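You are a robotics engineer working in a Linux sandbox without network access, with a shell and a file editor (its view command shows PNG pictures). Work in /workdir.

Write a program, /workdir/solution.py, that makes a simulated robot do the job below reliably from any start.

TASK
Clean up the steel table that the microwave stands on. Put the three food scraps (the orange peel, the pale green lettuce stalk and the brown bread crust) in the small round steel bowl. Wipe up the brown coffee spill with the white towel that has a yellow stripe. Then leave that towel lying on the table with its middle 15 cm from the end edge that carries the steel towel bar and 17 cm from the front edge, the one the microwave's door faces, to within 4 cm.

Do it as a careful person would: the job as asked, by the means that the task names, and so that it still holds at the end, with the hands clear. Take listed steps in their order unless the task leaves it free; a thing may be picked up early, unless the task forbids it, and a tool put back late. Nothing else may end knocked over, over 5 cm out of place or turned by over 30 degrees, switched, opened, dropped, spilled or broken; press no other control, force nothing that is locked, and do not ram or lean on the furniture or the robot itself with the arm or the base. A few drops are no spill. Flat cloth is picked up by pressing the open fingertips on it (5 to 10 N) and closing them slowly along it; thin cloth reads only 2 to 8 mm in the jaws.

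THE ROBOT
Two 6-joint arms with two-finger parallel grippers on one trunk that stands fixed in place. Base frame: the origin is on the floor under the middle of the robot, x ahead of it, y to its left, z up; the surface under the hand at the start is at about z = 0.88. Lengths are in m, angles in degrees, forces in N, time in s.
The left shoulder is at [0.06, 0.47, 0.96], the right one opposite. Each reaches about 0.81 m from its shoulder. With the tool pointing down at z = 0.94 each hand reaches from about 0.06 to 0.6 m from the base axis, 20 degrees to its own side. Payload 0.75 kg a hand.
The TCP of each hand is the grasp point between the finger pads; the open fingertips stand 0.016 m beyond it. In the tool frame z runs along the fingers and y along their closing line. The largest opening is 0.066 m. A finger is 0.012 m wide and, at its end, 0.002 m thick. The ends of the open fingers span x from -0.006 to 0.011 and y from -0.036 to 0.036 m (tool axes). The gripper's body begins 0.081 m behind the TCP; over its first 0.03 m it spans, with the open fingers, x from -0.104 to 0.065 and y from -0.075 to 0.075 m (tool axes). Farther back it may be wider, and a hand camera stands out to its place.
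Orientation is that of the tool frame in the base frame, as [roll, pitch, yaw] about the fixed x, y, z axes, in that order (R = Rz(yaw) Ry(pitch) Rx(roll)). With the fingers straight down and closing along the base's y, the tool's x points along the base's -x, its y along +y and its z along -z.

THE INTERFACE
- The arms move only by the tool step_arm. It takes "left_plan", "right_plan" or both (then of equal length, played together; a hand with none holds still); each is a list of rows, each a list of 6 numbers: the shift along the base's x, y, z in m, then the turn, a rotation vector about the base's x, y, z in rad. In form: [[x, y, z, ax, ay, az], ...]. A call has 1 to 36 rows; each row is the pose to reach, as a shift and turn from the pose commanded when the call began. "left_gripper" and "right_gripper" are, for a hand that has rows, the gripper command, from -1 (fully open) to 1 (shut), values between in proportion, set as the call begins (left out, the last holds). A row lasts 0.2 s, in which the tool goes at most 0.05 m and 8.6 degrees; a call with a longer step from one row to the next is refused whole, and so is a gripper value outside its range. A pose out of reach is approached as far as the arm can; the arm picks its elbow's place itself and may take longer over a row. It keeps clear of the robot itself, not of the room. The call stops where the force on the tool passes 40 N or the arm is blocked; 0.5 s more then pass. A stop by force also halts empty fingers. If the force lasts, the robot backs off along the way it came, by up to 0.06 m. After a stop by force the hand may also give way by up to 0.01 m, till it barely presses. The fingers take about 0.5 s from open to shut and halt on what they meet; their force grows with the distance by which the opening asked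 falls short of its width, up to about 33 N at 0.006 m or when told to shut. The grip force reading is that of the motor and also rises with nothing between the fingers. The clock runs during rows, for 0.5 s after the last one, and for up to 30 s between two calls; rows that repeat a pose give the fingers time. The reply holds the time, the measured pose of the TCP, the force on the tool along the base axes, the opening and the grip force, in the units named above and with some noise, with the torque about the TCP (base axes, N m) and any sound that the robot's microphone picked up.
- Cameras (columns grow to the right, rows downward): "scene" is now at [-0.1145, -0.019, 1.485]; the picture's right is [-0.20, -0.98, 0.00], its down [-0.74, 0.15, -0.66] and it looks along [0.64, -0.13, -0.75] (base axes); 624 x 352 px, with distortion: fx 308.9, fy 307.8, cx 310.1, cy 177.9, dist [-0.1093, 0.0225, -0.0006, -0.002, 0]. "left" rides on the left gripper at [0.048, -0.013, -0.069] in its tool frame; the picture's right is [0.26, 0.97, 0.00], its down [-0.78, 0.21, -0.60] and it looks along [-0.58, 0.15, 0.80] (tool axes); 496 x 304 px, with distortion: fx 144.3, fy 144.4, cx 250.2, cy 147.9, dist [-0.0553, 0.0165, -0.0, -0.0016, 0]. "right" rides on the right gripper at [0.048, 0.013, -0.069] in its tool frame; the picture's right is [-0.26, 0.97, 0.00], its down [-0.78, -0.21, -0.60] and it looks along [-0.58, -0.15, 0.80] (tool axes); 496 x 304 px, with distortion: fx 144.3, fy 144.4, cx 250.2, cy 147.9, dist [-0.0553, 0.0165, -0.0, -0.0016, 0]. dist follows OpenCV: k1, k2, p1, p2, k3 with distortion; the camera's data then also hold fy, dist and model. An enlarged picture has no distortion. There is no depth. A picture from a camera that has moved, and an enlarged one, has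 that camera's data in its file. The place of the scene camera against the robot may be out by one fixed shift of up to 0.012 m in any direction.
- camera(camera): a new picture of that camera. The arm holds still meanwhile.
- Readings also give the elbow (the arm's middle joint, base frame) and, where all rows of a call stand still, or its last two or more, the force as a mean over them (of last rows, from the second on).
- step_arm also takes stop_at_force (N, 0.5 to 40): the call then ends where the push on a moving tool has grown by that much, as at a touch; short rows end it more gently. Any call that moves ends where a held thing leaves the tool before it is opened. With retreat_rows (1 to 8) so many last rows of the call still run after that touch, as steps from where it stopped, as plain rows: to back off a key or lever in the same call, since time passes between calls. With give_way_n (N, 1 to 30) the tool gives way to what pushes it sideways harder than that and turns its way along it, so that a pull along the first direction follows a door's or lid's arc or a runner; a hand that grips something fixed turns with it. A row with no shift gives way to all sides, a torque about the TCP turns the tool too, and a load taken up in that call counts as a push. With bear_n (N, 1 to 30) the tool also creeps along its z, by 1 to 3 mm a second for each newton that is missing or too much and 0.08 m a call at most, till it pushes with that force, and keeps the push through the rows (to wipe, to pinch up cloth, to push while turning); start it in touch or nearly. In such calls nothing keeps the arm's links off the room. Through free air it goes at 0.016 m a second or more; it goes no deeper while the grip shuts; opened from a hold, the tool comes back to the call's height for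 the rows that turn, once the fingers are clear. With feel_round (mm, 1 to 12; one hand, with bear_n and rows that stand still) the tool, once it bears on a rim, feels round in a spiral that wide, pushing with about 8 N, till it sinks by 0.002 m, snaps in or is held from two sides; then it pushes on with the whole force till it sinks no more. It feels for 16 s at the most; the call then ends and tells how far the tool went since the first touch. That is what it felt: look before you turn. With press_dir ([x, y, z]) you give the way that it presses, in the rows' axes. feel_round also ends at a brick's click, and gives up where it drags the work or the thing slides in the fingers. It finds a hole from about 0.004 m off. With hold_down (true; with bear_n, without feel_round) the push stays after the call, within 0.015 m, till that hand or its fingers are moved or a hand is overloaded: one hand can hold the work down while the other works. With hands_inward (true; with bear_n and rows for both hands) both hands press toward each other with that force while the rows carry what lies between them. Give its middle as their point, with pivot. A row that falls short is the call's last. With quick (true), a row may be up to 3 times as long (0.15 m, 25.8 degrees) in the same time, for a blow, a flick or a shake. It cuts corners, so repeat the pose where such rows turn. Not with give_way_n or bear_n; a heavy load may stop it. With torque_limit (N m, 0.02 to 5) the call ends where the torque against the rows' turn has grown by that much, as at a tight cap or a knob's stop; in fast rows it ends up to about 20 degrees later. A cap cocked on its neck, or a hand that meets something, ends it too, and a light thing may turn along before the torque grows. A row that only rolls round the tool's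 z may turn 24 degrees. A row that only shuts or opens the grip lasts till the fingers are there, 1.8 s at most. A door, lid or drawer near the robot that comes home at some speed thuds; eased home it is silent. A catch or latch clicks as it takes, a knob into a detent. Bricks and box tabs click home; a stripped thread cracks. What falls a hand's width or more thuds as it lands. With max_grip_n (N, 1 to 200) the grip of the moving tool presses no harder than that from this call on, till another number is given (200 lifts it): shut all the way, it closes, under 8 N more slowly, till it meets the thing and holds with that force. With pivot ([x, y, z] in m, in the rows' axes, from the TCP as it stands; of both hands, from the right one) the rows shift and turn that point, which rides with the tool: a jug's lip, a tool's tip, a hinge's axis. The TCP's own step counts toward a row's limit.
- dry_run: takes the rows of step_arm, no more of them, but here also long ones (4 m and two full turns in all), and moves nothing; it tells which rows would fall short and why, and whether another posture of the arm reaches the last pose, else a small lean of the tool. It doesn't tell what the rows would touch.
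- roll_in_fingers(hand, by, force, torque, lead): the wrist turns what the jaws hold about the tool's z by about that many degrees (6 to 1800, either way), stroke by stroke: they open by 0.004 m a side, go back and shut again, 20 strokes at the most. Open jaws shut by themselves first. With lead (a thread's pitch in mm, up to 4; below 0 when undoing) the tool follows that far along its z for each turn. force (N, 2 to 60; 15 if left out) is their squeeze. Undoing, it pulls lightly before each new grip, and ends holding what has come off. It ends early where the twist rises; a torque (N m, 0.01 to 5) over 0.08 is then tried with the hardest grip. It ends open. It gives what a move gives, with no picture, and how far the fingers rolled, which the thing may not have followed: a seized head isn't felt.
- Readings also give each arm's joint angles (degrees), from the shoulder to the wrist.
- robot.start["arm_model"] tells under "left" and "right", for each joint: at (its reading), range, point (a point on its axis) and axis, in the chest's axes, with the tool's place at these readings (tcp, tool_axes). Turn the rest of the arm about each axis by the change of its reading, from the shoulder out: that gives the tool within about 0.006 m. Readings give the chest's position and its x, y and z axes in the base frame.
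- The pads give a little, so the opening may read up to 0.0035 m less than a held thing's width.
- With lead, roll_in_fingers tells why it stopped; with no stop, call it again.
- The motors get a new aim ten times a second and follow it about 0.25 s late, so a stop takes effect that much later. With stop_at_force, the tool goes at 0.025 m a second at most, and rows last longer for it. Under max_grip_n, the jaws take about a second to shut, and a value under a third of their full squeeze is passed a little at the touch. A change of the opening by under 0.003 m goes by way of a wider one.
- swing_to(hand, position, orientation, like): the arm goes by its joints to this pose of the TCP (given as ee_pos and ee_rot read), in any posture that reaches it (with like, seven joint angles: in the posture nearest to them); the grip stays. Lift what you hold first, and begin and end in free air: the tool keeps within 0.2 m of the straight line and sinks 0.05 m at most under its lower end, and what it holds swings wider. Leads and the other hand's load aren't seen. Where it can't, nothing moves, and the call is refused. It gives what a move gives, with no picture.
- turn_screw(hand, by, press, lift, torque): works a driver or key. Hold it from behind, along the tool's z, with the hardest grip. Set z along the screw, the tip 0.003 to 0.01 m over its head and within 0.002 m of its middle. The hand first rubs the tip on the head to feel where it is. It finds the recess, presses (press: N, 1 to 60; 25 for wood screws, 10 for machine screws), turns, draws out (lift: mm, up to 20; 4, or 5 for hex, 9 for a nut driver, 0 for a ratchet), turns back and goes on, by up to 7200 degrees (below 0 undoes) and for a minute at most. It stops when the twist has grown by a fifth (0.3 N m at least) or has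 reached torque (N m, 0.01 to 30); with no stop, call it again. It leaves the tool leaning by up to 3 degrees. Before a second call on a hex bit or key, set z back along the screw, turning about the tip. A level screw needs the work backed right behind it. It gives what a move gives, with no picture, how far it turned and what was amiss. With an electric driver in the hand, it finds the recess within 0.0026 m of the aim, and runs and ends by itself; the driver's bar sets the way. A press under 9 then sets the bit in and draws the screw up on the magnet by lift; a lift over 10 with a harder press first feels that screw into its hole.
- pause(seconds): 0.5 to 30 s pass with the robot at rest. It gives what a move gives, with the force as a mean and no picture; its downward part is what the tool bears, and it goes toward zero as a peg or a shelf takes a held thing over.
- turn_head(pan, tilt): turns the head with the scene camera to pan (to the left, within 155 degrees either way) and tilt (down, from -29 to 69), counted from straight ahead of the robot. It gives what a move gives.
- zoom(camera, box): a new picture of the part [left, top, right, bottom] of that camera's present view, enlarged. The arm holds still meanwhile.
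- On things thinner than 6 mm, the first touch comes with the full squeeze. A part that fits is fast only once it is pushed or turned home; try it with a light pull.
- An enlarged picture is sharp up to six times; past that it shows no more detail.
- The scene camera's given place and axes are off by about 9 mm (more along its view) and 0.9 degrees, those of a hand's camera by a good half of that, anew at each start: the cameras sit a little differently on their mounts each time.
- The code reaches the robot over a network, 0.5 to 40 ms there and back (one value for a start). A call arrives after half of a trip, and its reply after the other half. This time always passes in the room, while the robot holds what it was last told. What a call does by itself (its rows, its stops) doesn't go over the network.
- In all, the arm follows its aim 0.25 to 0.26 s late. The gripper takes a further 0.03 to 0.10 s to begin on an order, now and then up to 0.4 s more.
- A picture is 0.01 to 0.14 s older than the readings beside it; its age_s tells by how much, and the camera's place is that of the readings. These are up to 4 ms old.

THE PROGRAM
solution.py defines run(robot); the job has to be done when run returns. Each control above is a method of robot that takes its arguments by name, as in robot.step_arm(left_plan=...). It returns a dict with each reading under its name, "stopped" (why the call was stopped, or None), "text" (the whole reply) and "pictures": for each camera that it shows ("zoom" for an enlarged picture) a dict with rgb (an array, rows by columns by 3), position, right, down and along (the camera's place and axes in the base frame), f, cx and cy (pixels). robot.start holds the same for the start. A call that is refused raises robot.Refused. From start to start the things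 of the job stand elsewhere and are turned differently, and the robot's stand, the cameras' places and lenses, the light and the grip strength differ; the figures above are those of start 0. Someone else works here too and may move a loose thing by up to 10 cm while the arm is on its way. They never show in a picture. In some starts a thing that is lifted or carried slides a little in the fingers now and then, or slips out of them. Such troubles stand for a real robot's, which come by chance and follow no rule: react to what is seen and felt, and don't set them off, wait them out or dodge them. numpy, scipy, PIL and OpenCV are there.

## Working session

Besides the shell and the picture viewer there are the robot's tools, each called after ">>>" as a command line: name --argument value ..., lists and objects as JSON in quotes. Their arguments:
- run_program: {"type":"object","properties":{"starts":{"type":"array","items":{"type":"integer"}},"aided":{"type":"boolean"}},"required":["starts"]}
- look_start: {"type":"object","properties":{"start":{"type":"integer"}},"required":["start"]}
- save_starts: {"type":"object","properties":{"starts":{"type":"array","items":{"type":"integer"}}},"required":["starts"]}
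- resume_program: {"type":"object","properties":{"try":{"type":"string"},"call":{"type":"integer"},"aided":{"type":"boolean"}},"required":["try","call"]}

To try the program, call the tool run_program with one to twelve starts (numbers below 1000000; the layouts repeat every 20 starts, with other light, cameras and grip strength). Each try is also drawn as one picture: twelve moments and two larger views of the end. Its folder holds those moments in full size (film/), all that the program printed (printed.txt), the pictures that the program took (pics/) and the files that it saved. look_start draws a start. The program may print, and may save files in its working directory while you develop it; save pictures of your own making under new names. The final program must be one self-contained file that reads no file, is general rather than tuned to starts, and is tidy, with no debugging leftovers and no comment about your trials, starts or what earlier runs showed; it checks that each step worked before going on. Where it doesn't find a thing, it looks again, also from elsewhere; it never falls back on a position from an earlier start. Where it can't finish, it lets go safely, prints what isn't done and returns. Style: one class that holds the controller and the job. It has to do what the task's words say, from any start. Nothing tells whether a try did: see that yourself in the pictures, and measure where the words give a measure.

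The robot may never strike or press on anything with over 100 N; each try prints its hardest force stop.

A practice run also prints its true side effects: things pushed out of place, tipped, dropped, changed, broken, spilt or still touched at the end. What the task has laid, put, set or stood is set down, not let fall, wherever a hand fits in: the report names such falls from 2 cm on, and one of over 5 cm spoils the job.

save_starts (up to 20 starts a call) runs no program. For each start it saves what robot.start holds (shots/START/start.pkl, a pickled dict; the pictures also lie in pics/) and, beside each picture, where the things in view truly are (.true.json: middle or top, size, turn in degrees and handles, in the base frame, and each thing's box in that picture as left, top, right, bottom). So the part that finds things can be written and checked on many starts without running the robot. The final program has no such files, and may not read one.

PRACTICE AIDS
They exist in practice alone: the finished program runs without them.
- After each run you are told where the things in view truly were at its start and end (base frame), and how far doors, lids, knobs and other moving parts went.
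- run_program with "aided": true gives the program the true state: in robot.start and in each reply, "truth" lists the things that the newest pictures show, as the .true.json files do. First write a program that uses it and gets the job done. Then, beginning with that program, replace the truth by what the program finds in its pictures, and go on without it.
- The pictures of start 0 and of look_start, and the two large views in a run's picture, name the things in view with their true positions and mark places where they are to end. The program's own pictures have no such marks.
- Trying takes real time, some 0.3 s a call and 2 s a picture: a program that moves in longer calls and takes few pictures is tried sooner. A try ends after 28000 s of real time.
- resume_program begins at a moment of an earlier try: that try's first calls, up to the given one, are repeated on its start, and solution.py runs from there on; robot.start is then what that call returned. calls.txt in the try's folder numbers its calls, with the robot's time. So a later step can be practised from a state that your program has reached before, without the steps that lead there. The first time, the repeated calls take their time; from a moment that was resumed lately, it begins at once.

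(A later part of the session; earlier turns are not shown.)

View /workdir/view/m1.png

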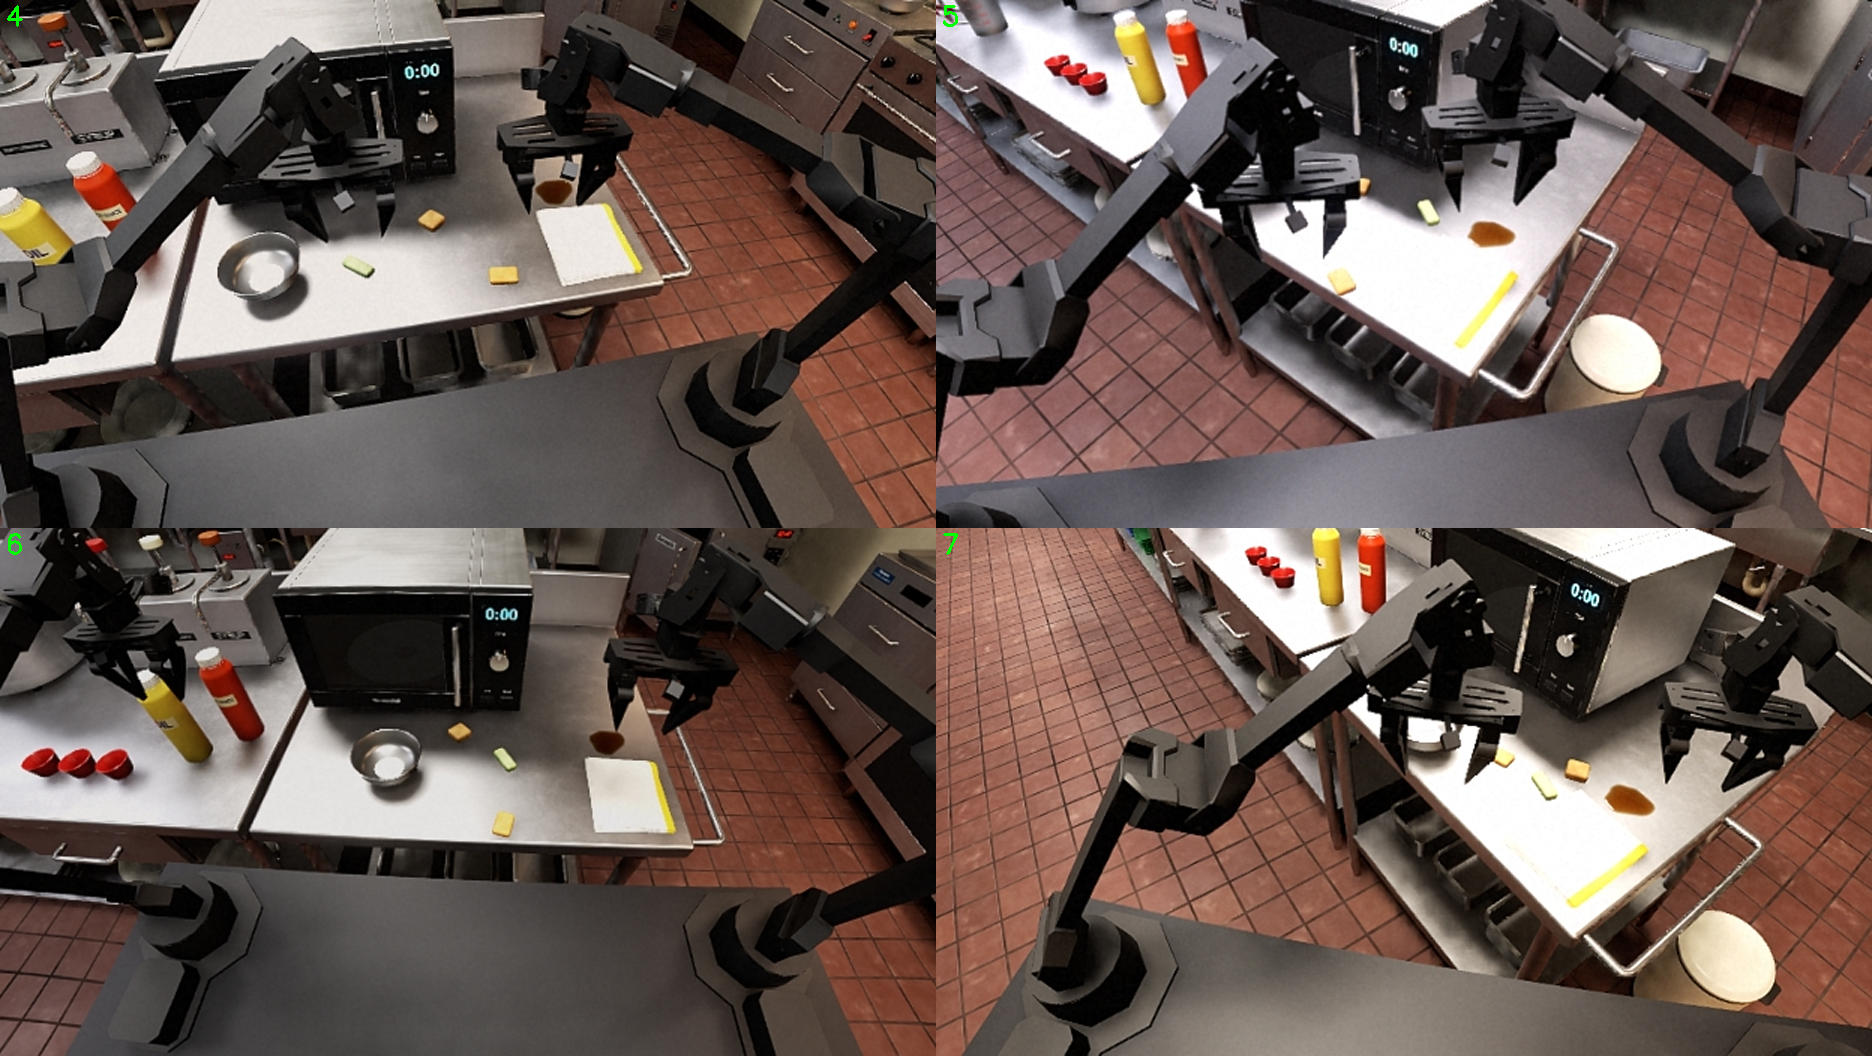

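View /workdir/view/m2.png

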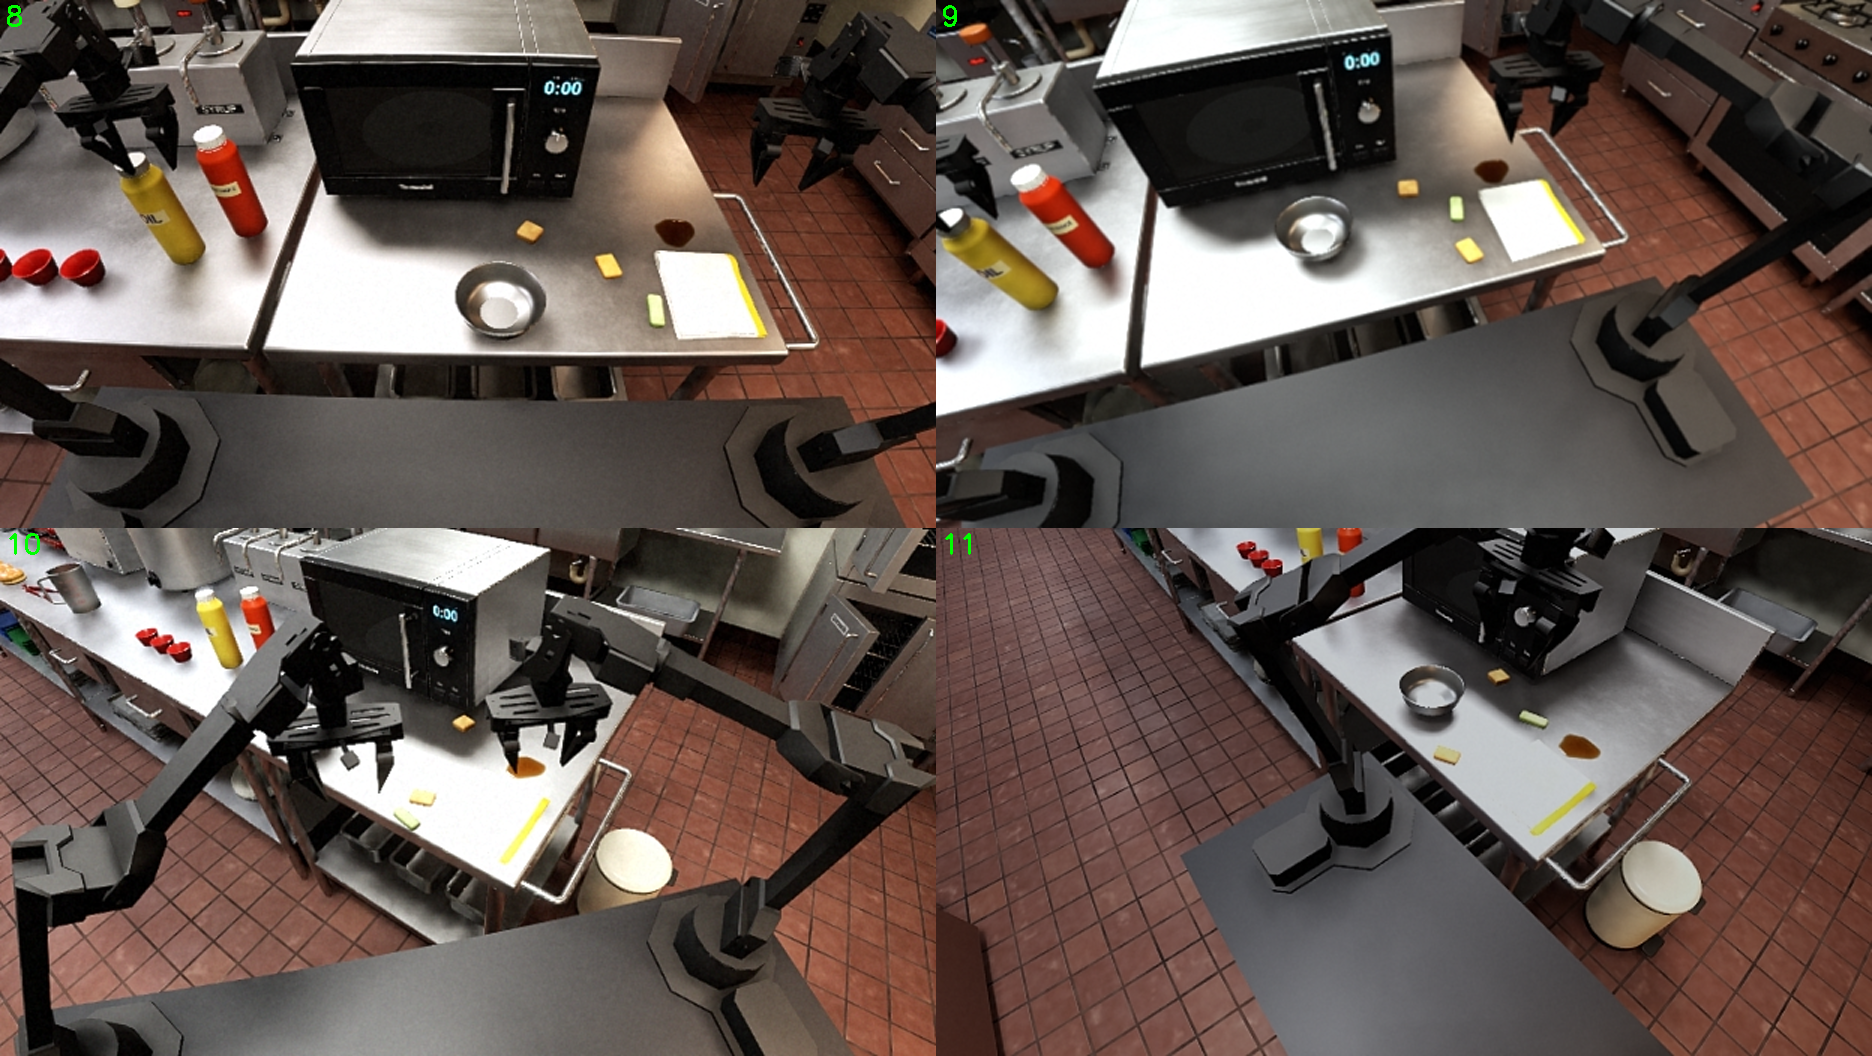

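View /workdir/view/m3.png

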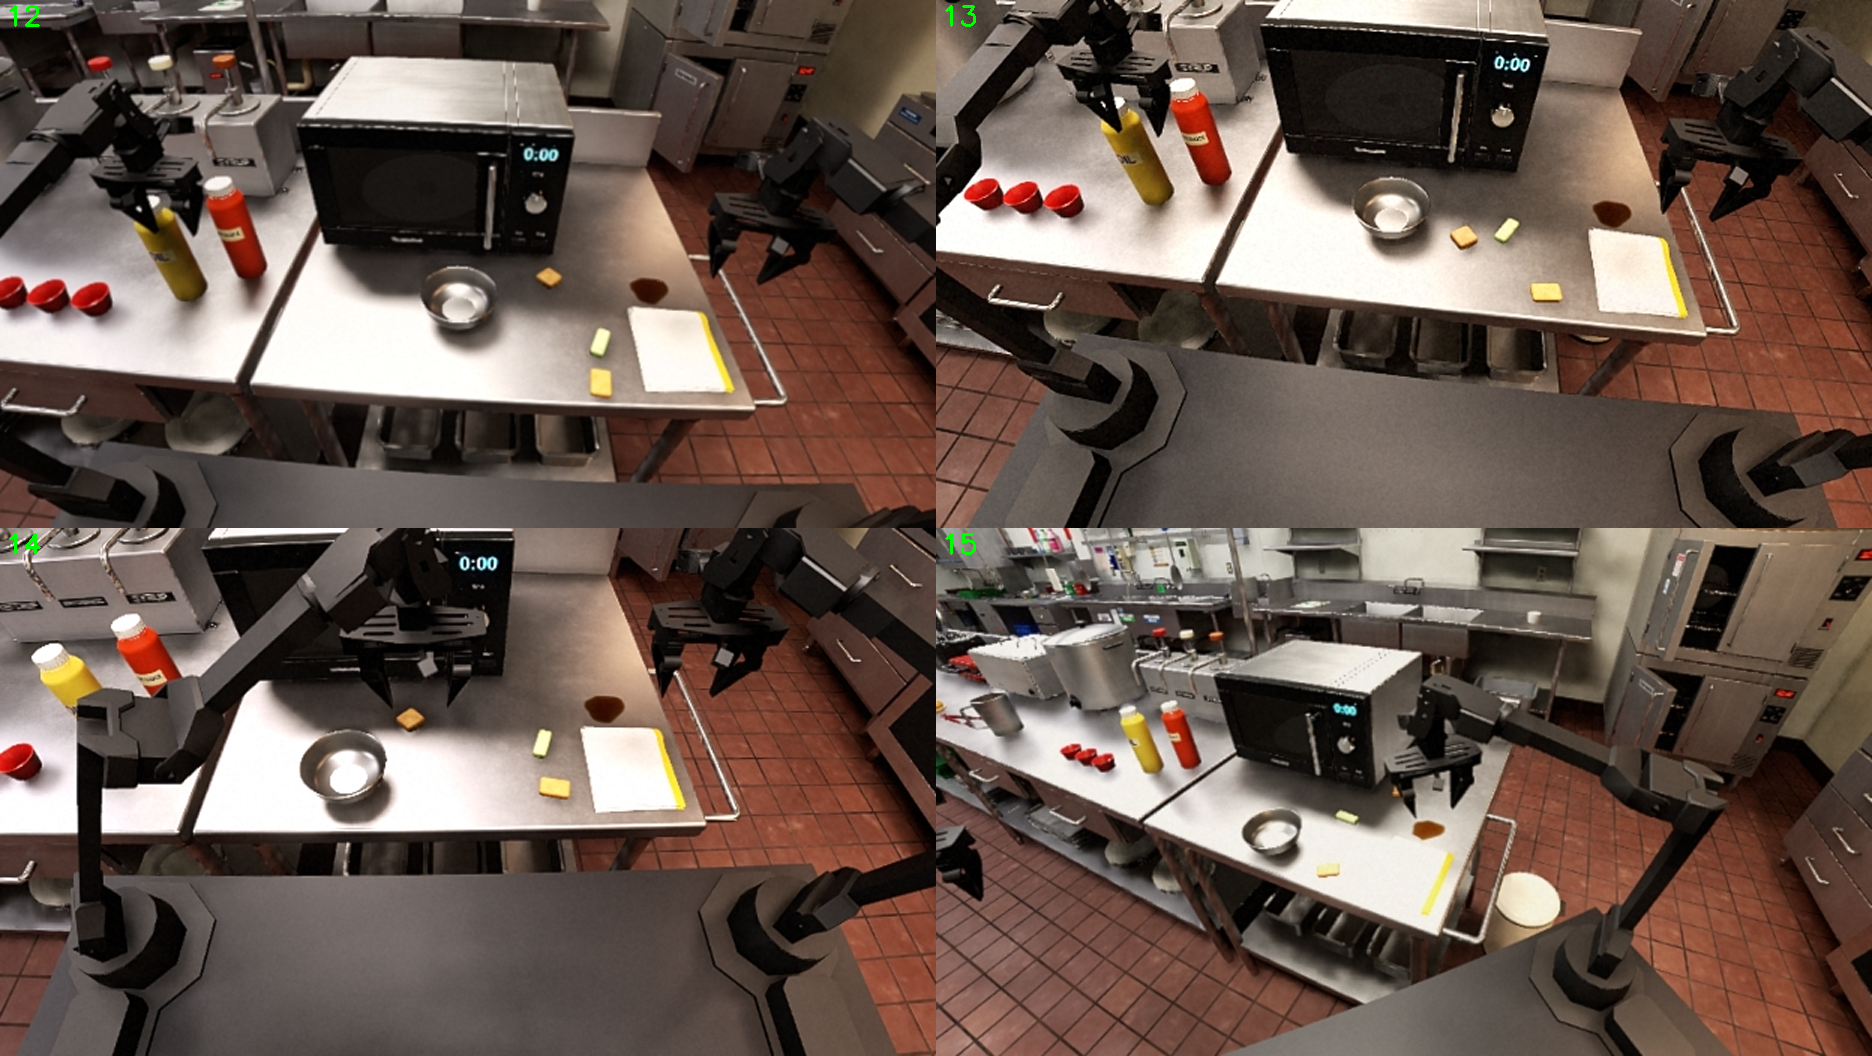

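View /workdir/view/m4.png

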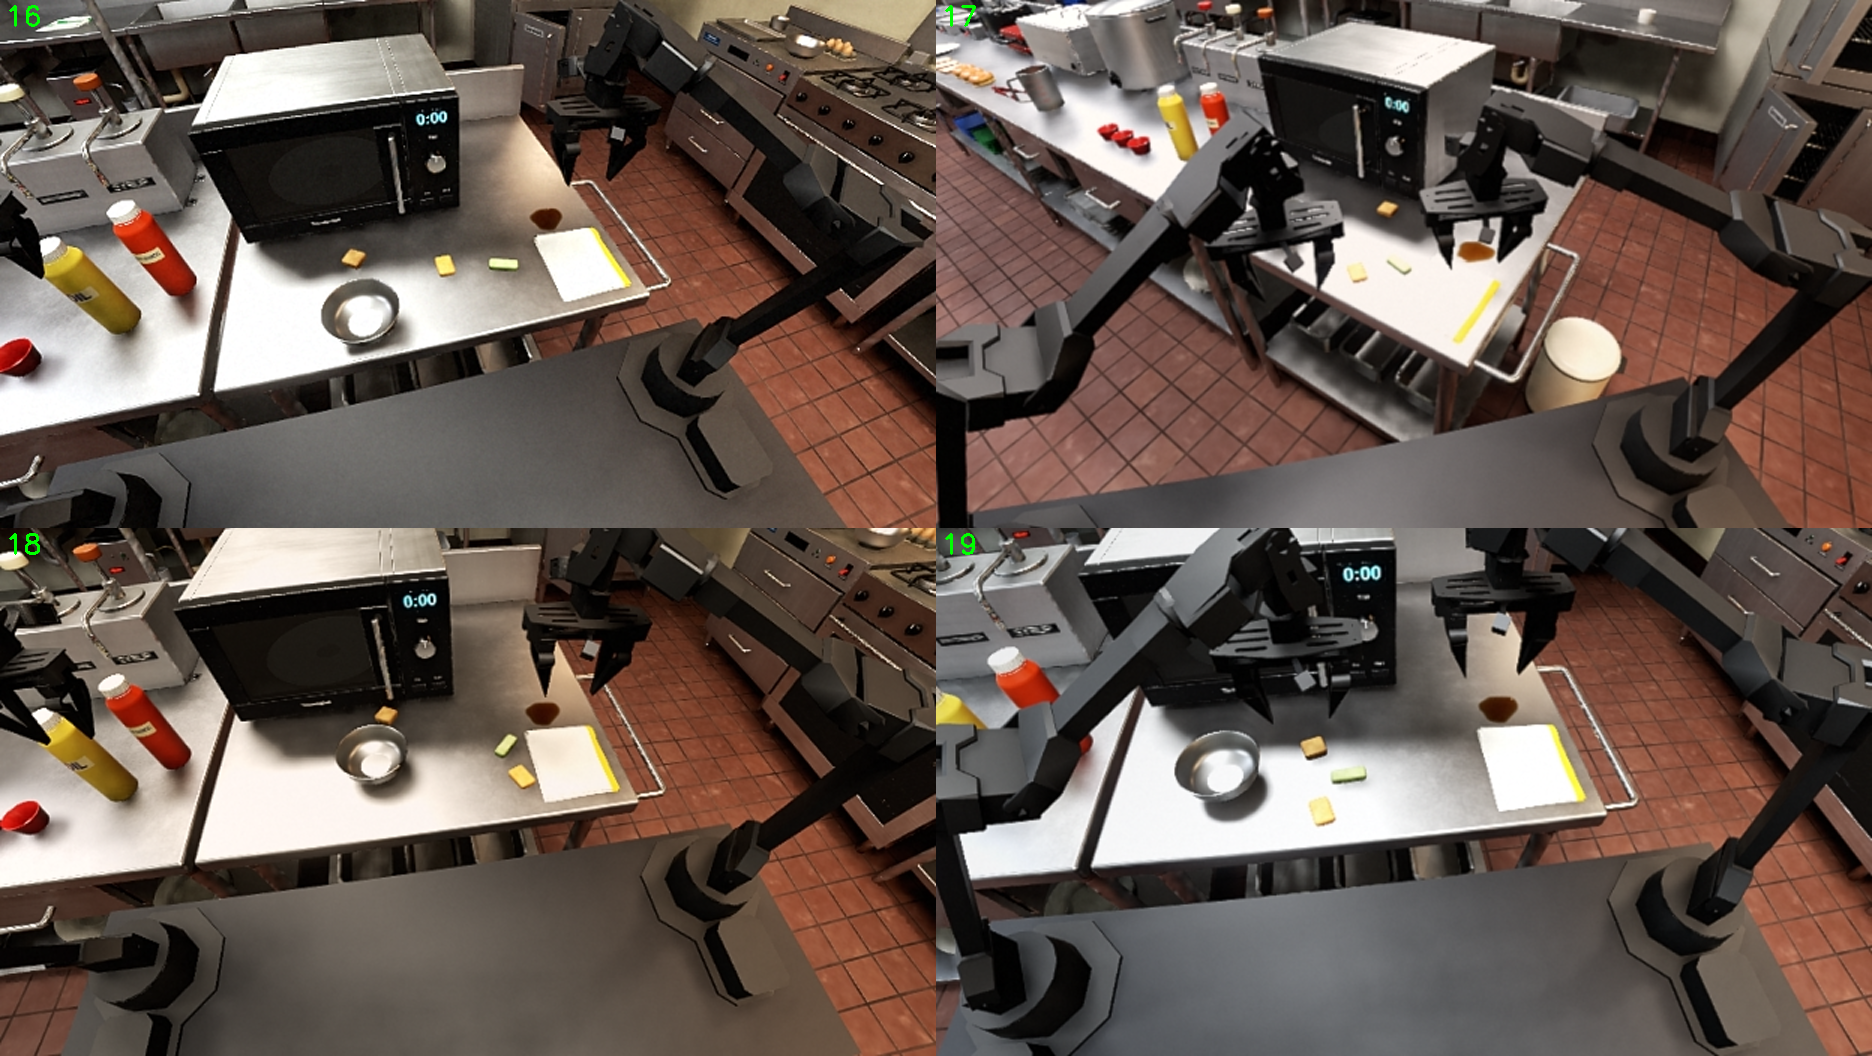

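```bash
cd /workdir; python3 - <<'E'
import json,pickle
for s in [4,5,7,6]:
    for c in ['scene','left','right']:
        for t in json.load(open(f'/workdir/shots/{s}/pics/000_{c}.true.json'))['things']:
            if t['name'] in('microwave table','microwave door'): print(s,c,t)
import numpy as np
for s in range(20):
    d=pickle.load(open(f'/workdir/shots/{s}/start.pkl','rb'))
    p=d['pictures']
    print(s,[ (c,p[c]['f'],p[c]['cx'],p[c]['cy'],p[c]['dist'][:2].tolist(),p[c]['rgb'].shape) for c in ['scene','right']], d['left_joint angles'],d['right_joint angles'])
E
```

```text
4 scene {'name': 'microwave table', 'top': [0.668, -0.04, 0.88], 'size': [0.8, 0.73], 'yaw': -90.0}
4 scene {'name': 'microwave door', 'centre': [0.638, 0.156, 1.031], 'handles': [[0.586, -0.004, 1.031]], 'moves': 'turns', 'axis': [0.0, 0.0, -1.0], 'pivot': [0.624, 0.343, 1.025], 'now': 0.0, 'shut_open': [0.0, 100.0], 'box': [99, 30, 265, 138]}
4 left {'name': 'microwave table', 'top': [0.668, -0.04, 0.88], 'size': [0.8, 0.73], 'yaw': -90.0}
4 left {'name': 'microwave door', 'centre': [0.638, 0.156, 1.031], 'handles': [[0.586, -0.004, 1.031]], 'moves': 'turns', 'axis': [0.0, 0.0, -1.0], 'pivot': [0.624, 0.343, 1.025], 'now': 0.0, 'shut_open': [0.0, 100.0], 'box': [177, 190, 359, 306]}
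4 right {'name': 'microwave table', 'top': [0.668, -0.04, 0.88], 'size': [0.8, 0.73], 'yaw': -90.0}
4 right {'name': 'microwave door', 'centre': [0.638, 0.156, 1.031], 'handles': [[0.586, -0.004, 1.031]], 'moves': 'turns', 'axis': [0.0, 0.0, -1.0], 'pivot': [0.624, 0.343, 1.025], 'now': 0.0, 'shut_open': [0.0, 100.0], 'box': [371, 165, 424, 309]}
5 scene {'name': 'microwave table', 'top': [0.798, -0.147, 0.88], 'size': [0.8, 0.73], 'yaw': -135.0}
5 left {'name': 'microwave table', 'top': [0.798, -0.147, 0.88], 'size': [0.8, 0.73], 'yaw': -135.0}
5 right {'name': 'microwave table', 'top': [0.798, -0.147, 0.88], 'size': [0.8, 0.73], 'yaw': -135.0}
7 scene {'name': 'microwave table', 'top': [0.798, -0.147, 0.88], 'size': [0.8, 0.73], 'yaw': -135.0}
7 left {'name': 'microwave table', 'top': [0.798, -0.147, 0.88], 'size': [0.8, 0.73], 'yaw': -135.0}
7 right {'name': 'microwave table', 'top': [0.798, -0.147, 0.88], 'size': [0.8, 0.73], 'yaw': -135.0}
6 scene {'name': 'microwave door', 'centre': [0.588, 0.206, 1.031], 'handles': [[0.536, 0.046, 1.031]], 'moves': 'turns', 'axis': [0.0, 0.0, -1.0], 'pivot': [0.574, 0.393, 1.025], 'now': 0.0, 'shut_open': [0.0, 100.0], 'box': [178, 38, 314, 122]}
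6 left {'name': 'microwave door', 'centre': [0.588, 0.206, 1.031], 'handles': [[0.536, 0.046, 1.031]], 'moves': 'turns', 'axis': [0.0, 0.0, -1.0], 'pivot': [0.574, 0.393, 1.025], 'now': 0.0, 'shut_open': [0.0, 100.0], 'box': [-43, 159, 209, 302]}
6 right {'name': 'microwave door', 'centre': [0.588, 0.206, 1.031], 'handles': [[0.536, 0.046, 1.031]], 'moves': 'turns', 'axis': [0.0, 0.0, -1.0], 'pivot': [0.574, 0.393, 1.025], 'now': 0.0, 'shut_open': [0.0, 100.0], 'box': [392, 138, 498, 260]}
0 [('scene', 308.9, 310.1, 177.9, [-0.1093, 0.0225], (352, 624, 3)), ('right', 144.3, 250.2, 147.9, [-0.0553, 0.0165], (304, 496, 3))] [60.8, 23.5, 0.0, 46.0, 0.0, 111.4, 60.7] [31.0, -1.6, 0.0, 80.7, 0.0, 101.4, 30.9]
1 [('scene', 289.9, 310.1, 177.9, [-0.1093, 0.0225], (352, 624, 3)), ('right', 144.3, 250.2, 147.9, [-0.0553, 0.0165], (304, 496, 3))] [0.1, -19.3, 0.0, 90.8, -0.1, 108.9, 0.1] [27.3, -19.9, 0.0, 81.1, -0.1, 119.3, 27.3]
2 [('scene', 289.4, 310.1, 177.9, [-0.1093, 0.0225], (352, 624, 3)), ('right', 144.3, 250.2, 147.9, [-0.0553, 0.0165], (304, 496, 3))] [-0.1, -19.3, 0.0, 90.9, -0.1, 108.9, -0.2] [35.7, -13.2, 0.0, 80.2, 0.0, 113.4, 35.6]
3 [('scene', 333.3, 310.1, 177.9, [-0.1093, 0.0225], (352, 624, 3)), ('right', 144.3, 250.2, 147.9, [-0.0553, 0.0165], (304, 496, 3))] [-0.1, -3.0, 0.0, 83.1, 0.1, 100.6, -0.2] [22.6, -13.9, 0.0, 93.6, 0.0, 100.7, 22.5]
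4 [('scene', 304.9, 310.1, 177.9, [-0.1093, 0.0225], (352, 624, 3)), ('right', 144.3, 250.2, 147.9, [-0.0553, 0.0165], (304, 496, 3))] [61.8, 34.6, 0.0, 26.8, 0.1, 119.3, 61.7] [49.0, -2.3, 0.0, 81.4, 0.0, 101.4, 48.9]
5 [('scene', 333.8, 310.1, 177.9, [-0.1093, 0.0225], (352, 624, 3)), ('right', 144.3, 250.2, 147.9, [-0.0553, 0.0165], (304, 496, 3))] [61.9, 35.8, 0.0, 24.7, 0.2, 120.2, 61.8] [49.9, 8.7, 0.0, 63.0, 0.0, 108.9, 49.9]
6 [('scene', 259.0, 310.1, 177.9, [-0.1093, 0.0225], (352, 624, 3)), ('right', 144.3, 250.2, 147.9, [-0.0553, 0.0165], (304, 496, 3))] [0.0, -19.3, 0.0, 90.8, 0.0, 108.9, -0.2] [48.8, -4.3, 0.0, 79.3, 0.0, 105.4, 48.8]
7 [('scene', 328.9, 310.1, 177.9, [-0.1093, 0.0225], (352, 624, 3)), ('right', 144.3, 250.2, 147.9, [-0.0553, 0.0165], (304, 496, 3))] [62.0, 37.4, 0.0, 21.8, 0.2, 121.7, 61.8] [38.3, -1.4, 0.0, 80.5, -0.1, 101.5, 38.1]
8 [('scene', 305.6, 310.1, 177.9, [-0.1093, 0.0225], (352, 624, 3)), ('right', 144.3, 250.2, 147.9, [-0.0553, 0.0165], (304, 496, 3))] [-0.2, -3.1, 0.0, 83.2, 0.0, 100.5, -0.2] [8.6, -6.8, 0.0, 86.5, -0.1, 100.8, 8.5]
9 [('scene', 278.6, 310.1, 177.9, [-0.1093, 0.0225], (352, 624, 3)), ('right', 144.3, 250.2, 147.9, [-0.0553, 0.0165], (304, 496, 3))] [-0.1, -3.1, 0.0, 83.1, 0.0, 100.6, -0.2] [27.1, -11.0, 0.0, 90.8, -0.1, 100.6, 27.1]
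10 [('scene', 285.1, 310.1, 177.9, [-0.1093, 0.0225], (352, 624, 3)), ('right', 144.3, 250.2, 147.9, [-0.0553, 0.0165], (304, 496, 3))] [61.7, 33.0, 0.0, 29.8, -0.1, 118.0, 61.6] [49.1, -0.8, 0.0, 79.7, 0.1, 101.7, 49.0]
11 [('scene', 282.7, 310.1, 177.9, [-0.1093, 0.0225], (352, 624, 3)), ('right', 144.3, 250.2, 147.9, [-0.0553, 0.0165], (304, 496, 3))] [35.3, -19.4, 0.0, 82.2, 0.1, 117.5, 35.4] [0.0, -19.2, 0.0, 90.8, 0.1, 108.9, -0.2]
12 [('scene', 298.6, 310.1, 177.9, [-0.1093, 0.0225], (352, 624, 3)), ('right', 144.3, 250.2, 147.9, [-0.0553, 0.0165], (304, 496, 3))] [-0.1, -3.1, 0.0, 83.2, 0.1, 100.5, -0.3] [22.9, -6.6, 0.0, 86.2, -0.1, 100.9, 22.9]
13 [('scene', 293.8, 310.1, 177.9, [-0.1093, 0.0225], (352, 624, 3)), ('right', 144.3, 250.2, 147.9, [-0.0553, 0.0165], (304, 496, 3))] [0.1, -3.0, 0.0, 82.9, -0.1, 100.8, 0.2] [31.6, -8.4, 0.0, 88.0, 0.0, 100.8, 31.6]
14 [('scene', 303.8, 310.1, 177.9, [-0.1093, 0.0225], (352, 624, 3)), ('right', 144.3, 250.2, 147.9, [-0.0553, 0.0165], (304, 496, 3))] [61.7, 33.3, 0.0, 29.3, 0.0, 118.3, 61.7] [36.3, -11.4, 0.0, 91.1, 0.1, 100.7, 36.3]
15 [('scene', 251.1, 310.1, 177.9, [-0.1093, 0.0225], (352, 624, 3)), ('right', 144.3, 250.2, 147.9, [-0.0553, 0.0165], (304, 496, 3))] [0.0, -3.1, 0.0, 83.6, 0.0, 100.1, 0.0] [37.8, -3.3, 0.0, 82.7, 0.1, 101.2, 37.8]
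16 [('scene', 260.7, 310.1, 177.9, [-0.1093, 0.0225], (352, 624, 3)), ('right', 144.3, 250.2, 147.9, [-0.0553, 0.0165], (304, 496, 3))] [0.1, -19.3, 0.0, 90.9, -0.1, 108.9, 0.1] [35.9, -12.0, 0.0, 81.3, 0.0, 111.2, 35.8]
17 [('scene', 283.4, 310.1, 177.9, [-0.1093, 0.0225], (352, 624, 3)), ('right', 144.3, 250.2, 147.9, [-0.0553, 0.0165], (304, 496, 3))] [61.6, 32.7, 0.0, 30.4, 0.0, 117.8, 61.6] [49.2, -0.1, 0.0, 79.0, 0.0, 101.7, 49.1]
18 [('scene', 259.2, 310.1, 177.9, [-0.1093, 0.0225], (352, 624, 3)), ('right', 144.3, 250.2, 147.9, [-0.0553, 0.0165], (304, 496, 3))] [0.1, -19.2, 0.0, 90.8, -0.1, 108.9, 0.1] [48.8, -2.9, 0.0, 76.0, 0.1, 107.4, 48.7]
19 [('scene', 290.9, 310.1, 177.9, [-0.1093, 0.0225], (352, 624, 3)), ('right', 144.3, 250.2, 147.9, [-0.0553, 0.0165], (304, 496, 3))] [61.3, 28.4, 0.0, 37.9, 0.1, 114.5, 61.3] [50.1, 8.4, 0.0, 63.9, -0.2, 108.2, 49.9]
```

>>> look_start --start 1

```text
t: 0.0
left_ee_pos: [0.3002, 0.4698, 1.1583]
left_ee_rot: [179.9, -0.4, -179.9]
left_contact_force: [0.7, 0.2, 0.1]
left_ft_torque: [0.0, 0.0, -0.01]
left_grip_width: 0.066
left_grip_force: 0.0
left_joint angles: [0.1, -19.3, 0.0, 90.8, -0.1, 108.9, 0.1]
left_elbow: [0.0172, 0.4698, 1.263]
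right_ee_pos: [0.2512, -0.3717, 1.2073]
right_ee_rot: [-179.7, -0.3, 179.9]
right_contact_force: [0.5, 0.3, 1.2]
right_ft_torque: [-0.05, 0.01, -0.02]
right_grip_width: 0.066
right_grip_force: 0.1
right_joint angles: [27.3, -19.9, 0.0, 81.1, -0.1, 119.3, 27.3]
right_elbow: [0.019, -0.491, 1.2618]
chest position: [-0.0001, -0.0, 0.9601]
chest axes: [[1.0, 0.0, 0.0], [0.0, 1.0, 0.0], [0.0, 0.0, 1.0]]
head pan, tilt: [-5.7, 49.2]
pictures: runs/002_start1/pics/000_scene.png, runs/002_start1/pics/000_right.png, runs/002_start1/pics/000_left.png
```

```bash
cd /workdir; cat > solution.py <<'E'
import numpy as np, time, pickle
def run(robot):
    print([a for a in dir(robot) if not a.startswith('_')])
    print(robot.start.keys())
    t=time.time()
    r=robot.step_arm(right_plan=[[0,-0.04*(i+1),0,0,0,0] for i in range(4)],left_plan=[[0,0.045*(i+1),0,0,0,0] for i in range(4)])
    print(time.time()-t, r.keys(), r['text'], list(r['pictures'].keys()))
    r=robot.step_arm(left_plan=[[0,0.045*(i+1),0,0,0,0] for i in range(4)])
    print(time.time()-t, r['text'], list(r['pictures'].keys()))
    r=robot.camera(camera='scene')
    print(time.time()-t, r.keys(), r['text'], list(r['pictures'].keys()))
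    print(r.get('truth'))
    r=robot.zoom(camera='scene',box=[200,70,440,230])
    print(time.time()-t, r['text'], {k:(v.shape if k=='rgb' else v) for k,v in r['pictures']['zoom'].items()})
    r=robot.zoom(camera='scene',box=[290,120,400,220])
    print(time.time()-t, r['text'], {k:(v.shape if k=='rgb' else v) for k,v in r['pictures']['zoom'].items()})
    r=robot.dry_run(right_plan=[[0.4,0.4,-0.2,0,0,0]])
    print(r)
    r=robot.pause(seconds=0.5)
    print(r)
    r=robot.turn_head(pan=-10,tilt=45)
    print(r['text'],list(r['pictures'].keys()))
E
```

```text
(no output)
```

>>> run_program --starts '[0]' --aided true

```text
start 0: the program ran to its end; ended at 5 s after 8 calls; force stops 0; side effects: none; picture: runs/003_start0/film.png
truly, at the start (base frame, m): orange peel middle [0.47, -0.028, 0.887], turned 31.0 degrees; soup bowl middle [0.718, 0.151, 0.906], turned 8.0 degrees; lettuce stalk middle [0.639, -0.181, 0.888], turned -2.0 degrees; bread crust middle [0.602, -0.088, 0.889], turned -134.0 degrees; yellow-striped bar towel middle [0.425, -0.208, 0.884], its own corners [[0.415, -0.094, 0.881], [0.409, -0.098, 0.883], [0.414, -0.102, 0.884], [0.42, -0.104, 0.885]], 26% lying open; microwave time dial middle [0.76, -0.177, 1.037], turned to 0.0 degrees (shut 0.0, open 330.0); microwave start button middle [0.75, -0.199, 0.929], slid to -0.0 (shut 0.0, open 0.002)
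truly, at the end (base frame, m): orange peel middle [0.47, -0.028, 0.887], turned 31.0 degrees; soup bowl middle [0.718, 0.151, 0.906], turned 8.0 degrees; lettuce stalk middle [0.639, -0.181, 0.888], turned -2.0 degrees; bread crust middle [0.602, -0.088, 0.889], turned -134.0 degrees; yellow-striped bar towel middle [0.425, -0.208, 0.884], its own corners [[0.415, -0.094, 0.881], [0.409, -0.098, 0.883], [0.414, -0.102, 0.884], [0.42, -0.104, 0.885]], 26% lying open
truly, parts that move: microwave time dial turns from 0 (shut) to 330 (open) degrees: 0 at the start, 0 to 0 on the way, 0 at the end; microwave start button slides from 0 (shut) to 2 (open) mm: -0 at the start, -0 to -0 on the way, -0 at the end
2843, 0.4382, 1.1213], 'left_ee_rot': [-179.8, -0.7, 180.0], 'left_contact_force': [11.4, -2.7, 8.4], 'left_mean force': [12.78, -2.87, 8.27], 'left_ft_torque': [0.05, -0.2, 0.08], 'left_grip_width': 0.0659, 'left_grip_force': 0.1, 'left_joint angles': [7.8, -23.4, 0.0, 101.5, 0.3, 102.6, 7.9], 'left_elbow': [-0.0038, 0.4788, 1.2591], 'right_ee_pos': [0.3593, -0.4516, 1.1156], 'right_ee_rot': [-179.9, -1.3, -180.0], 'right_contact_force': [12.4, 2.2, 7.1], 'right_mean force': [12.9, 1.99, 6.63], 'right_ft_torque': [-0.04, -0.14, -0.03], 'right_grip_width': 0.0659, 'right_grip_force': 0.0, 'right_joint angles': [3.6, -9.6, 0.0, 90.0, -0.1, 100.9, 3.6], 'right_elbow': [0.069, -0.469, 1.2659], 'chest position': [0.0001, -0.0001, 0.9601], 'chest axes': [[1.0, 0.0, 0.0], [0.0, 1.0, 0.0], [0.0, 0.0, 1.0]], 'head pan, tilt': [-11.6, 48.9], 'truth': [{'name': 'orange peel', 'centre': [0.47, -0.028, 0.887], 'size': [0.05, 0.034, 0.014], 'yaw': 31.0, 'tilt': 0, 'foot_top_z': [0.88, 0.894]}, {'name': 'soup bowl', 'centre': [0.718, 0.151, 0.906], 'size': [0.14, 0.136, 0.051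], 'yaw': 8.0, 'tilt': 0, 'foot_top_z': [0.88, 0.931]}, {'name': 'lettuce stalk', 'centre': [0.639, -0.181, 0.888], 'size': [0.06, 0.024, 0.016], 'yaw': -2.0, 'tilt': 0, 'foot_top_z': [0.88, 0.896]}, {'name': 'bread crust', 'centre': [0.602, -0.088, 0.889], 'size': [0.04, 0.04, 0.018], 'yaw': -134.0, 'tilt': 0, 'foot_top_z': [0.88, 0.898]}, {'name': 'yellow-striped bar towel', 'centre': [0.425, -0.208, 0.884], 'corners': [[0.435, -0.329, 0.881], [0.538, -0.224, 0.887], [0.415, -0.094, 0.881], [0.31, -0.206, 0.883]], 'top_z': 0.903, 'own_corners': [[0.415, -0.094, 0.881], [0.409, -0.098, 0.883], [0.414, -0.102, 0.884], [0.42, -0.104, 0.885]], 'lies_open': 0.26}], 'pictures': {}}
t: 4.8
left_ee_pos: [0.2841, 0.4383, 1.1212]
left_ee_rot: [-179.8, -0.7, 180.0]
left_contact_force: [10.8, -2.9, 6.8]
left_ft_torque: [0.03, -0.23, 0.0]
left_grip_width: 0.0659
left_grip_force: 0.0
left_joint angles: [7.8, -23.4, 0.0, 101.5, 0.3, 102.6, 7.9]
left_elbow: [-0.0038, 0.4788, 1.2591]
right_ee_pos: [0.3592, -0.4516, 1.1156]
right_ee_rot: [-179.9, -1.3, -180.0]
right_contact_force: [11.1, 1.6, 5.6]
right_ft_torque: [-0.05, -0.11, -0.04]
right_grip_width: 0.0659
right_grip_force: 0.1
right_joint angles: [3.6, -9.6, 0.0, 90.1, -0.1, 100.9, 3.6]
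right_elbow: [0.069, -0.469, 1.2659]
chest position: [0.0001, -0.0001, 0.9601]
chest axes: [[1.0, 0.0, 0.0], [0.0, 1.0, 0.0], [0.0, 0.0, 1.0]]
head pan, tilt: [-10.1, 45.0] []
```

```bash
cd /workdir; ls -R runs/003_start0; cat runs/003_start0/calls.txt; cut -c1-700 runs/003_start0/printed.txt | grep -v -E '^(left|right)_(ft|elbow|grip)|^chest'
```

```text
runs/003_start0:
calls.txt
film
film.png
pics
printed.txt
solution.py

runs/003_start0/film:
00_0s.png
01_0s.png
02_0s.png
03_3s.png
04_3s.png
05_3s.png
06_3s.png
07_3s.png
08_3s.png
09_5s.png
10_5s.png
11_5s.png

runs/003_start0/pics:
000_left.json
000_left.png
000_right.json
000_right.png
000_scene.json
000_scene.png
003_scene.json
003_scene.png
004_zoom.json
004_zoom.png
005_zoom.json
005_zoom.png
1 1.4 s step_arm
2 2.7 s step_arm
3 2.7 s camera
4 2.7 s zoom
5 2.7 s zoom
6 2.7 s dry_run
7 3.7 s pause
8 4.8 s turn_head
['Refused', 'start']
dict_keys(['stopped', 'text', 't', 'left_ee_pos', 'left_ee_rot', 'left_contact_force', 'left_ft_torque', 'left_grip_width', 'left_grip_force', 'left_joint angles', 'left_elbow', 'right_ee_pos', 'right_ee_rot', 'right_contact_force', 'right_ft_torque', 'right_grip_width', 'right_grip_force', 'right_joint angles', 'right_elbow', 'chest position', 'chest axes', 'head pan, tilt', 'truth', 'pictures', 'arm_model'])
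1.8170721530914307 dict_keys(['stopped', 'text', 't', 'left_ee_pos', 'left_ee_rot', 'left_contact_force', 'left_ft_torque', 'left_grip_width', 'left_grip_force', 'left_joint angles', 'left_elbow', 'right_ee_pos', 'right_ee_rot', 'right_contact_force', 'right_ft_torque', 'right_grip_width', 'right_grip_force', 'right_joint angles', 'right_elbow', "left joints allow a turn about the tool's z of", "right joints allow a turn about the tool's z of", 'chest position', 'chest axes', 'head pan, tilt', 'truth', 'pictures']) t: 1.4
left_ee_pos: [0.2822, 0.2527, 1.1178]
left_ee_rot: [179.2, -0.8, -180.0]
left_contact_force: [11.1, -10.3, 9.0]
left_joint angles: [44.4, -7.6, 0.0, 87.6, 0.0, 101.1, 44.3]
right_ee_pos: [0.3599, -0.4502, 1.1158]
right_ee_rot: [-179.8, -1.3, -179.9]
right_contact_force: [15.4, 1.2, 8.4]
right_joint angles: [3.8, -9.5, 0.0, 89.9, -0.1, 100.9, 3.7]
left joints allow a turn about the tool's z of: [210.0, -130.0]
right joints allow a turn about the tool's z of: [170.0, -170.0]
head pan, tilt: [-11.6, 48.9] []
3.6871817111968994 t: 2.7
left_ee_pos: [0.2848, 0.4363, 1.1219]
left_ee_rot: [-179.8, -0.6, 179.9]
left_contact_force: [12.4, -2.8, 7.7]
left_joint angles: [8.3, -23.3, 0.0, 101.3, 0.3, 102.6, 8.2]
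right_ee_pos: [0.3595, -0.4515, 1.1157]
right_ee_rot: [-179.9, -1.3, -180.0]
right_contact_force: [13.1, 2.5, 6.4]
right_joint angles: [3.6, -9.5, 0.0, 90.0, -0.1, 100.9, 3.6]
left joints allow a turn about the tool's z of: [180.0, -160.0]
head pan, tilt: [-11.6, 48.9] []
4.513611078262329 dict_keys(['stopped', 'text', 'taken', 'truth', 'pictures']) taken ['scene']
[{'name': 'orange peel', 'centre': [0.47, -0.028, 0.887], 'size': [0.05, 0.034, 0.014], 'yaw': 31.0, 'tilt': 0, 'foot_top_z': [0.88, 0.894]}, {'name': 'soup bowl', 'centre': [0.718, 0.151, 0.906], 'size': [0.14, 0.136, 0.051], 'yaw': 8.0, 'tilt': 0, 'foot_top_z': [0.88, 0.931]}, {'name': 'lettuce stalk', 'centre': [0.639, -0.181, 0.888], 'size': [0.06, 0.024, 0.016], 'yaw': -2.0, 'tilt': 0, 'foot_top_z': [0.88, 0.896]}, {'name': 'bread crust', 'centre': [0.602, -0.088, 0.889], 'size': [0.04, 0.04, 0.018], 'yaw': -134.0, 'tilt': 0, 'foot_top_z': [0.88, 0.898]}, {'name': 'yellow-striped bar towel', 'centre': [0.425, -0.208, 0.884], 'corners': [[0.435, -0.329, 0.881], [0.538, -0.224, 0.887], [0
5.063732624053955 2.11 times; it has an f, cx and cy of its own {'position': array([-0.1145, -0.0189,  1.485 ]), 'right': array([-0.2003, -0.9797,  0.    ]), 'down': array([-0.7378,  0.1508, -0.658 ]), 'along': array([ 0.6446, -0.1318, -0.7531]), 'f': 652.7, 'cx': 288.8, 'cy': 236.8, 'age_s': 0.048, 'rgb': (350, 624, 3)}
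5.673763275146484 3.44 times; it has an f, cx and cy of its own {'position': array([-0.1145, -0.0189,  1.485 ]), 'right': array([-0.2003, -0.9797,  0.    ]), 'down': array([-0.7378,  0.1508, -0.658 ]), 'along': array([ 0.6446, -0.1318, -0.7531]), 'f': 1063.7, 'cx': 189.6, 'cy': 202.7, 'age_s': 0.035, 'rgb': (350, 624, 3)}
{'stopped': None, 'text': 'right hand would fall short: row 1 (row 1: the arm is stretched; short by 0.289 m and 0.0 degrees; no clear posture reaches the last pose from here)', 'right hand would fall short': 'row 1 (row 1: the arm is stretched; short by 0.289 m and 0.0 degrees; no clear posture reaches the last pose from here)', 'truth': [{'name': 'orange peel', 'centre': [0.47, -0.028, 0.887], 'size': [0.05, 0.034, 0.014], 'yaw': 31.0, 'tilt': 0, 'foot_top_z': [0.88, 0.894]}, {'name': 'soup bowl', 'centre': [0.718, 0.151, 0.906], 'size': [0.14, 0.136, 0.051], 'yaw': 8.0, 'tilt': 0, 'foot_top_z': [0.88, 0.931]}, {'name': 'lettuce stalk', 'centre': [0.639, -0.181, 0.888], 'size': [0.06, 0.02
{'stopped': None, 'text': 't: 3.7\nleft_ee_pos: [0.2843, 0.4382, 1.1213]\nleft_ee_rot: [-179.8, -0.7, 180.0]\nleft_contact_force: [11.4, -2.7, 8.4]\nleft_mean force: [12.78, -2.87, 8.27]\nleft_ft_torque: [0.05, -0.2, 0.08]\nleft_grip_width: 0.0659\nleft_grip_force: 0.1\nleft_joint angles: [7.8, -23.4, 0.0, 101.5, 0.3, 102.6, 7.9]\nleft_elbow: [-0.0038, 0.4788, 1.2591]\nright_ee_pos: [0.3593, -0.4516, 1.1156]\nright_ee_rot: [-179.9, -1.3, -180.0]\nright_contact_force: [12.4, 2.2, 7.1]\nright_mean force: [12.9, 1.99, 6.63]\nright_ft_torque: [-0.04, -0.14, -0.03]\nright_grip_width: 0.0659\nright_grip_force: 0.0\nright_joint angles: [3.6, -9.6, 0.0, 90.0, -0.1, 100.9, 3.6]\nright_elbow: [0.069, 
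t: 4.8
left_ee_pos: [0.2841, 0.4383, 1.1212]
left_ee_rot: [-179.8, -0.7, 180.0]
left_contact_force: [10.8, -2.9, 6.8]
left_joint angles: [7.8, -23.4, 0.0, 101.5, 0.3, 102.6, 7.9]
right_ee_pos: [0.3592, -0.4516, 1.1156]
right_ee_rot: [-179.9, -1.3, -180.0]
right_contact_force: [11.1, 1.6, 5.6]
right_joint angles: [3.6, -9.6, 0.0, 90.1, -0.1, 100.9, 3.6]
head pan, tilt: [-10.1, 45.0] []
```

View /workdir/runs/003_start0/film.png

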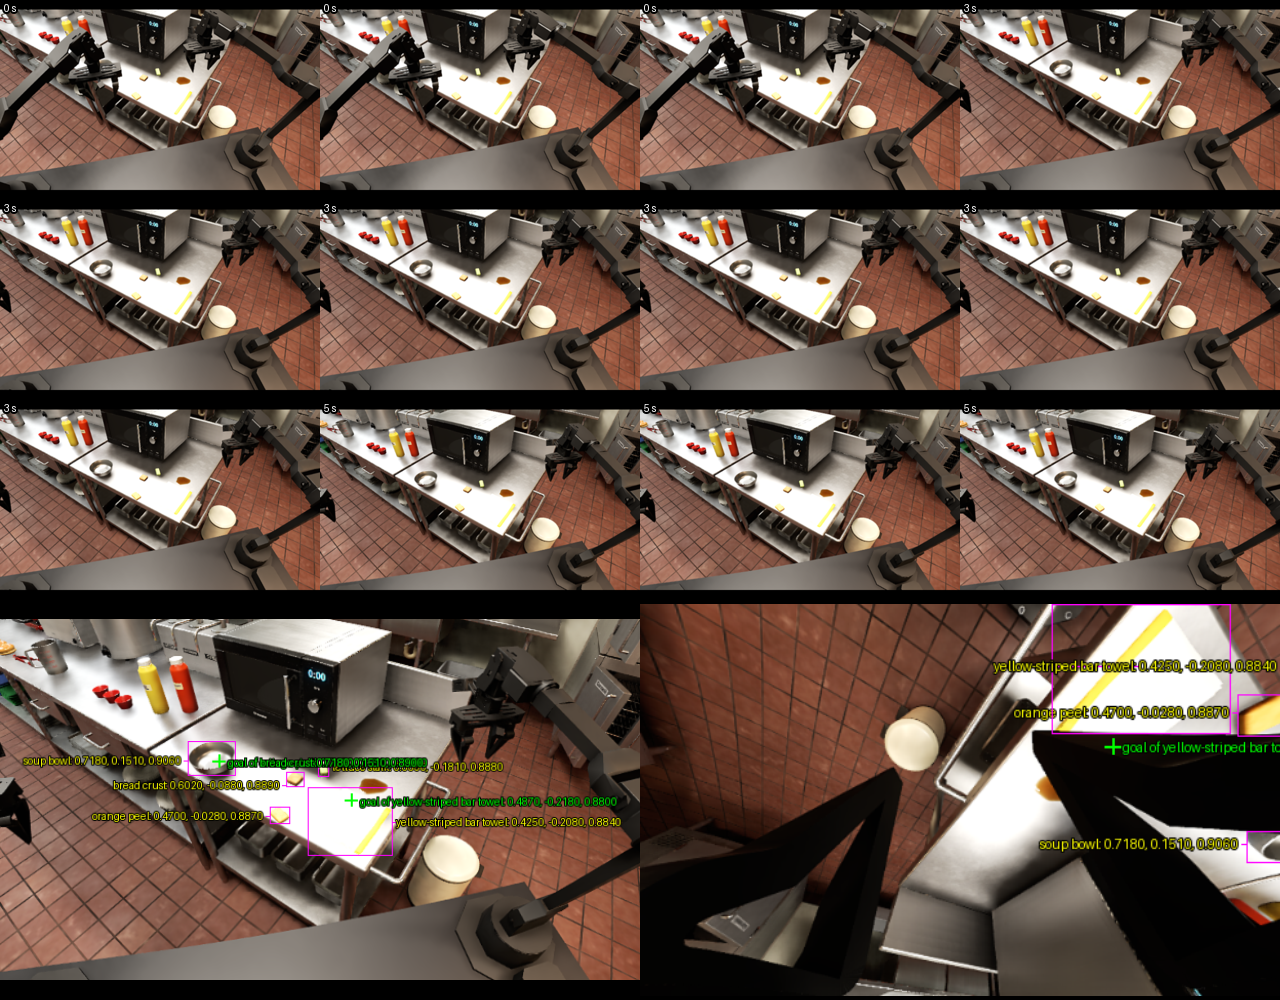

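```bash
cd /workdir; python3 -c "
import cv2,numpy as np
a=[cv2.imread('runs/003_start0/pics/'+n) for n in ['003_scene.png','004_zoom.png','005_zoom.png']]
print([x.shape for x in a]); print(cv2.imread('runs/003_start0/film/00_0s.png').shape)
cv2.imwrite('view/a.png',cv2.resize(np.vstack(a),None,fx=1.3,fy=1.3,interpolation=cv2.INTER_CUBIC))"
```

```text
[(352, 624, 3), (350, 624, 3), (350, 624, 3)]
(400, 640, 3)
```

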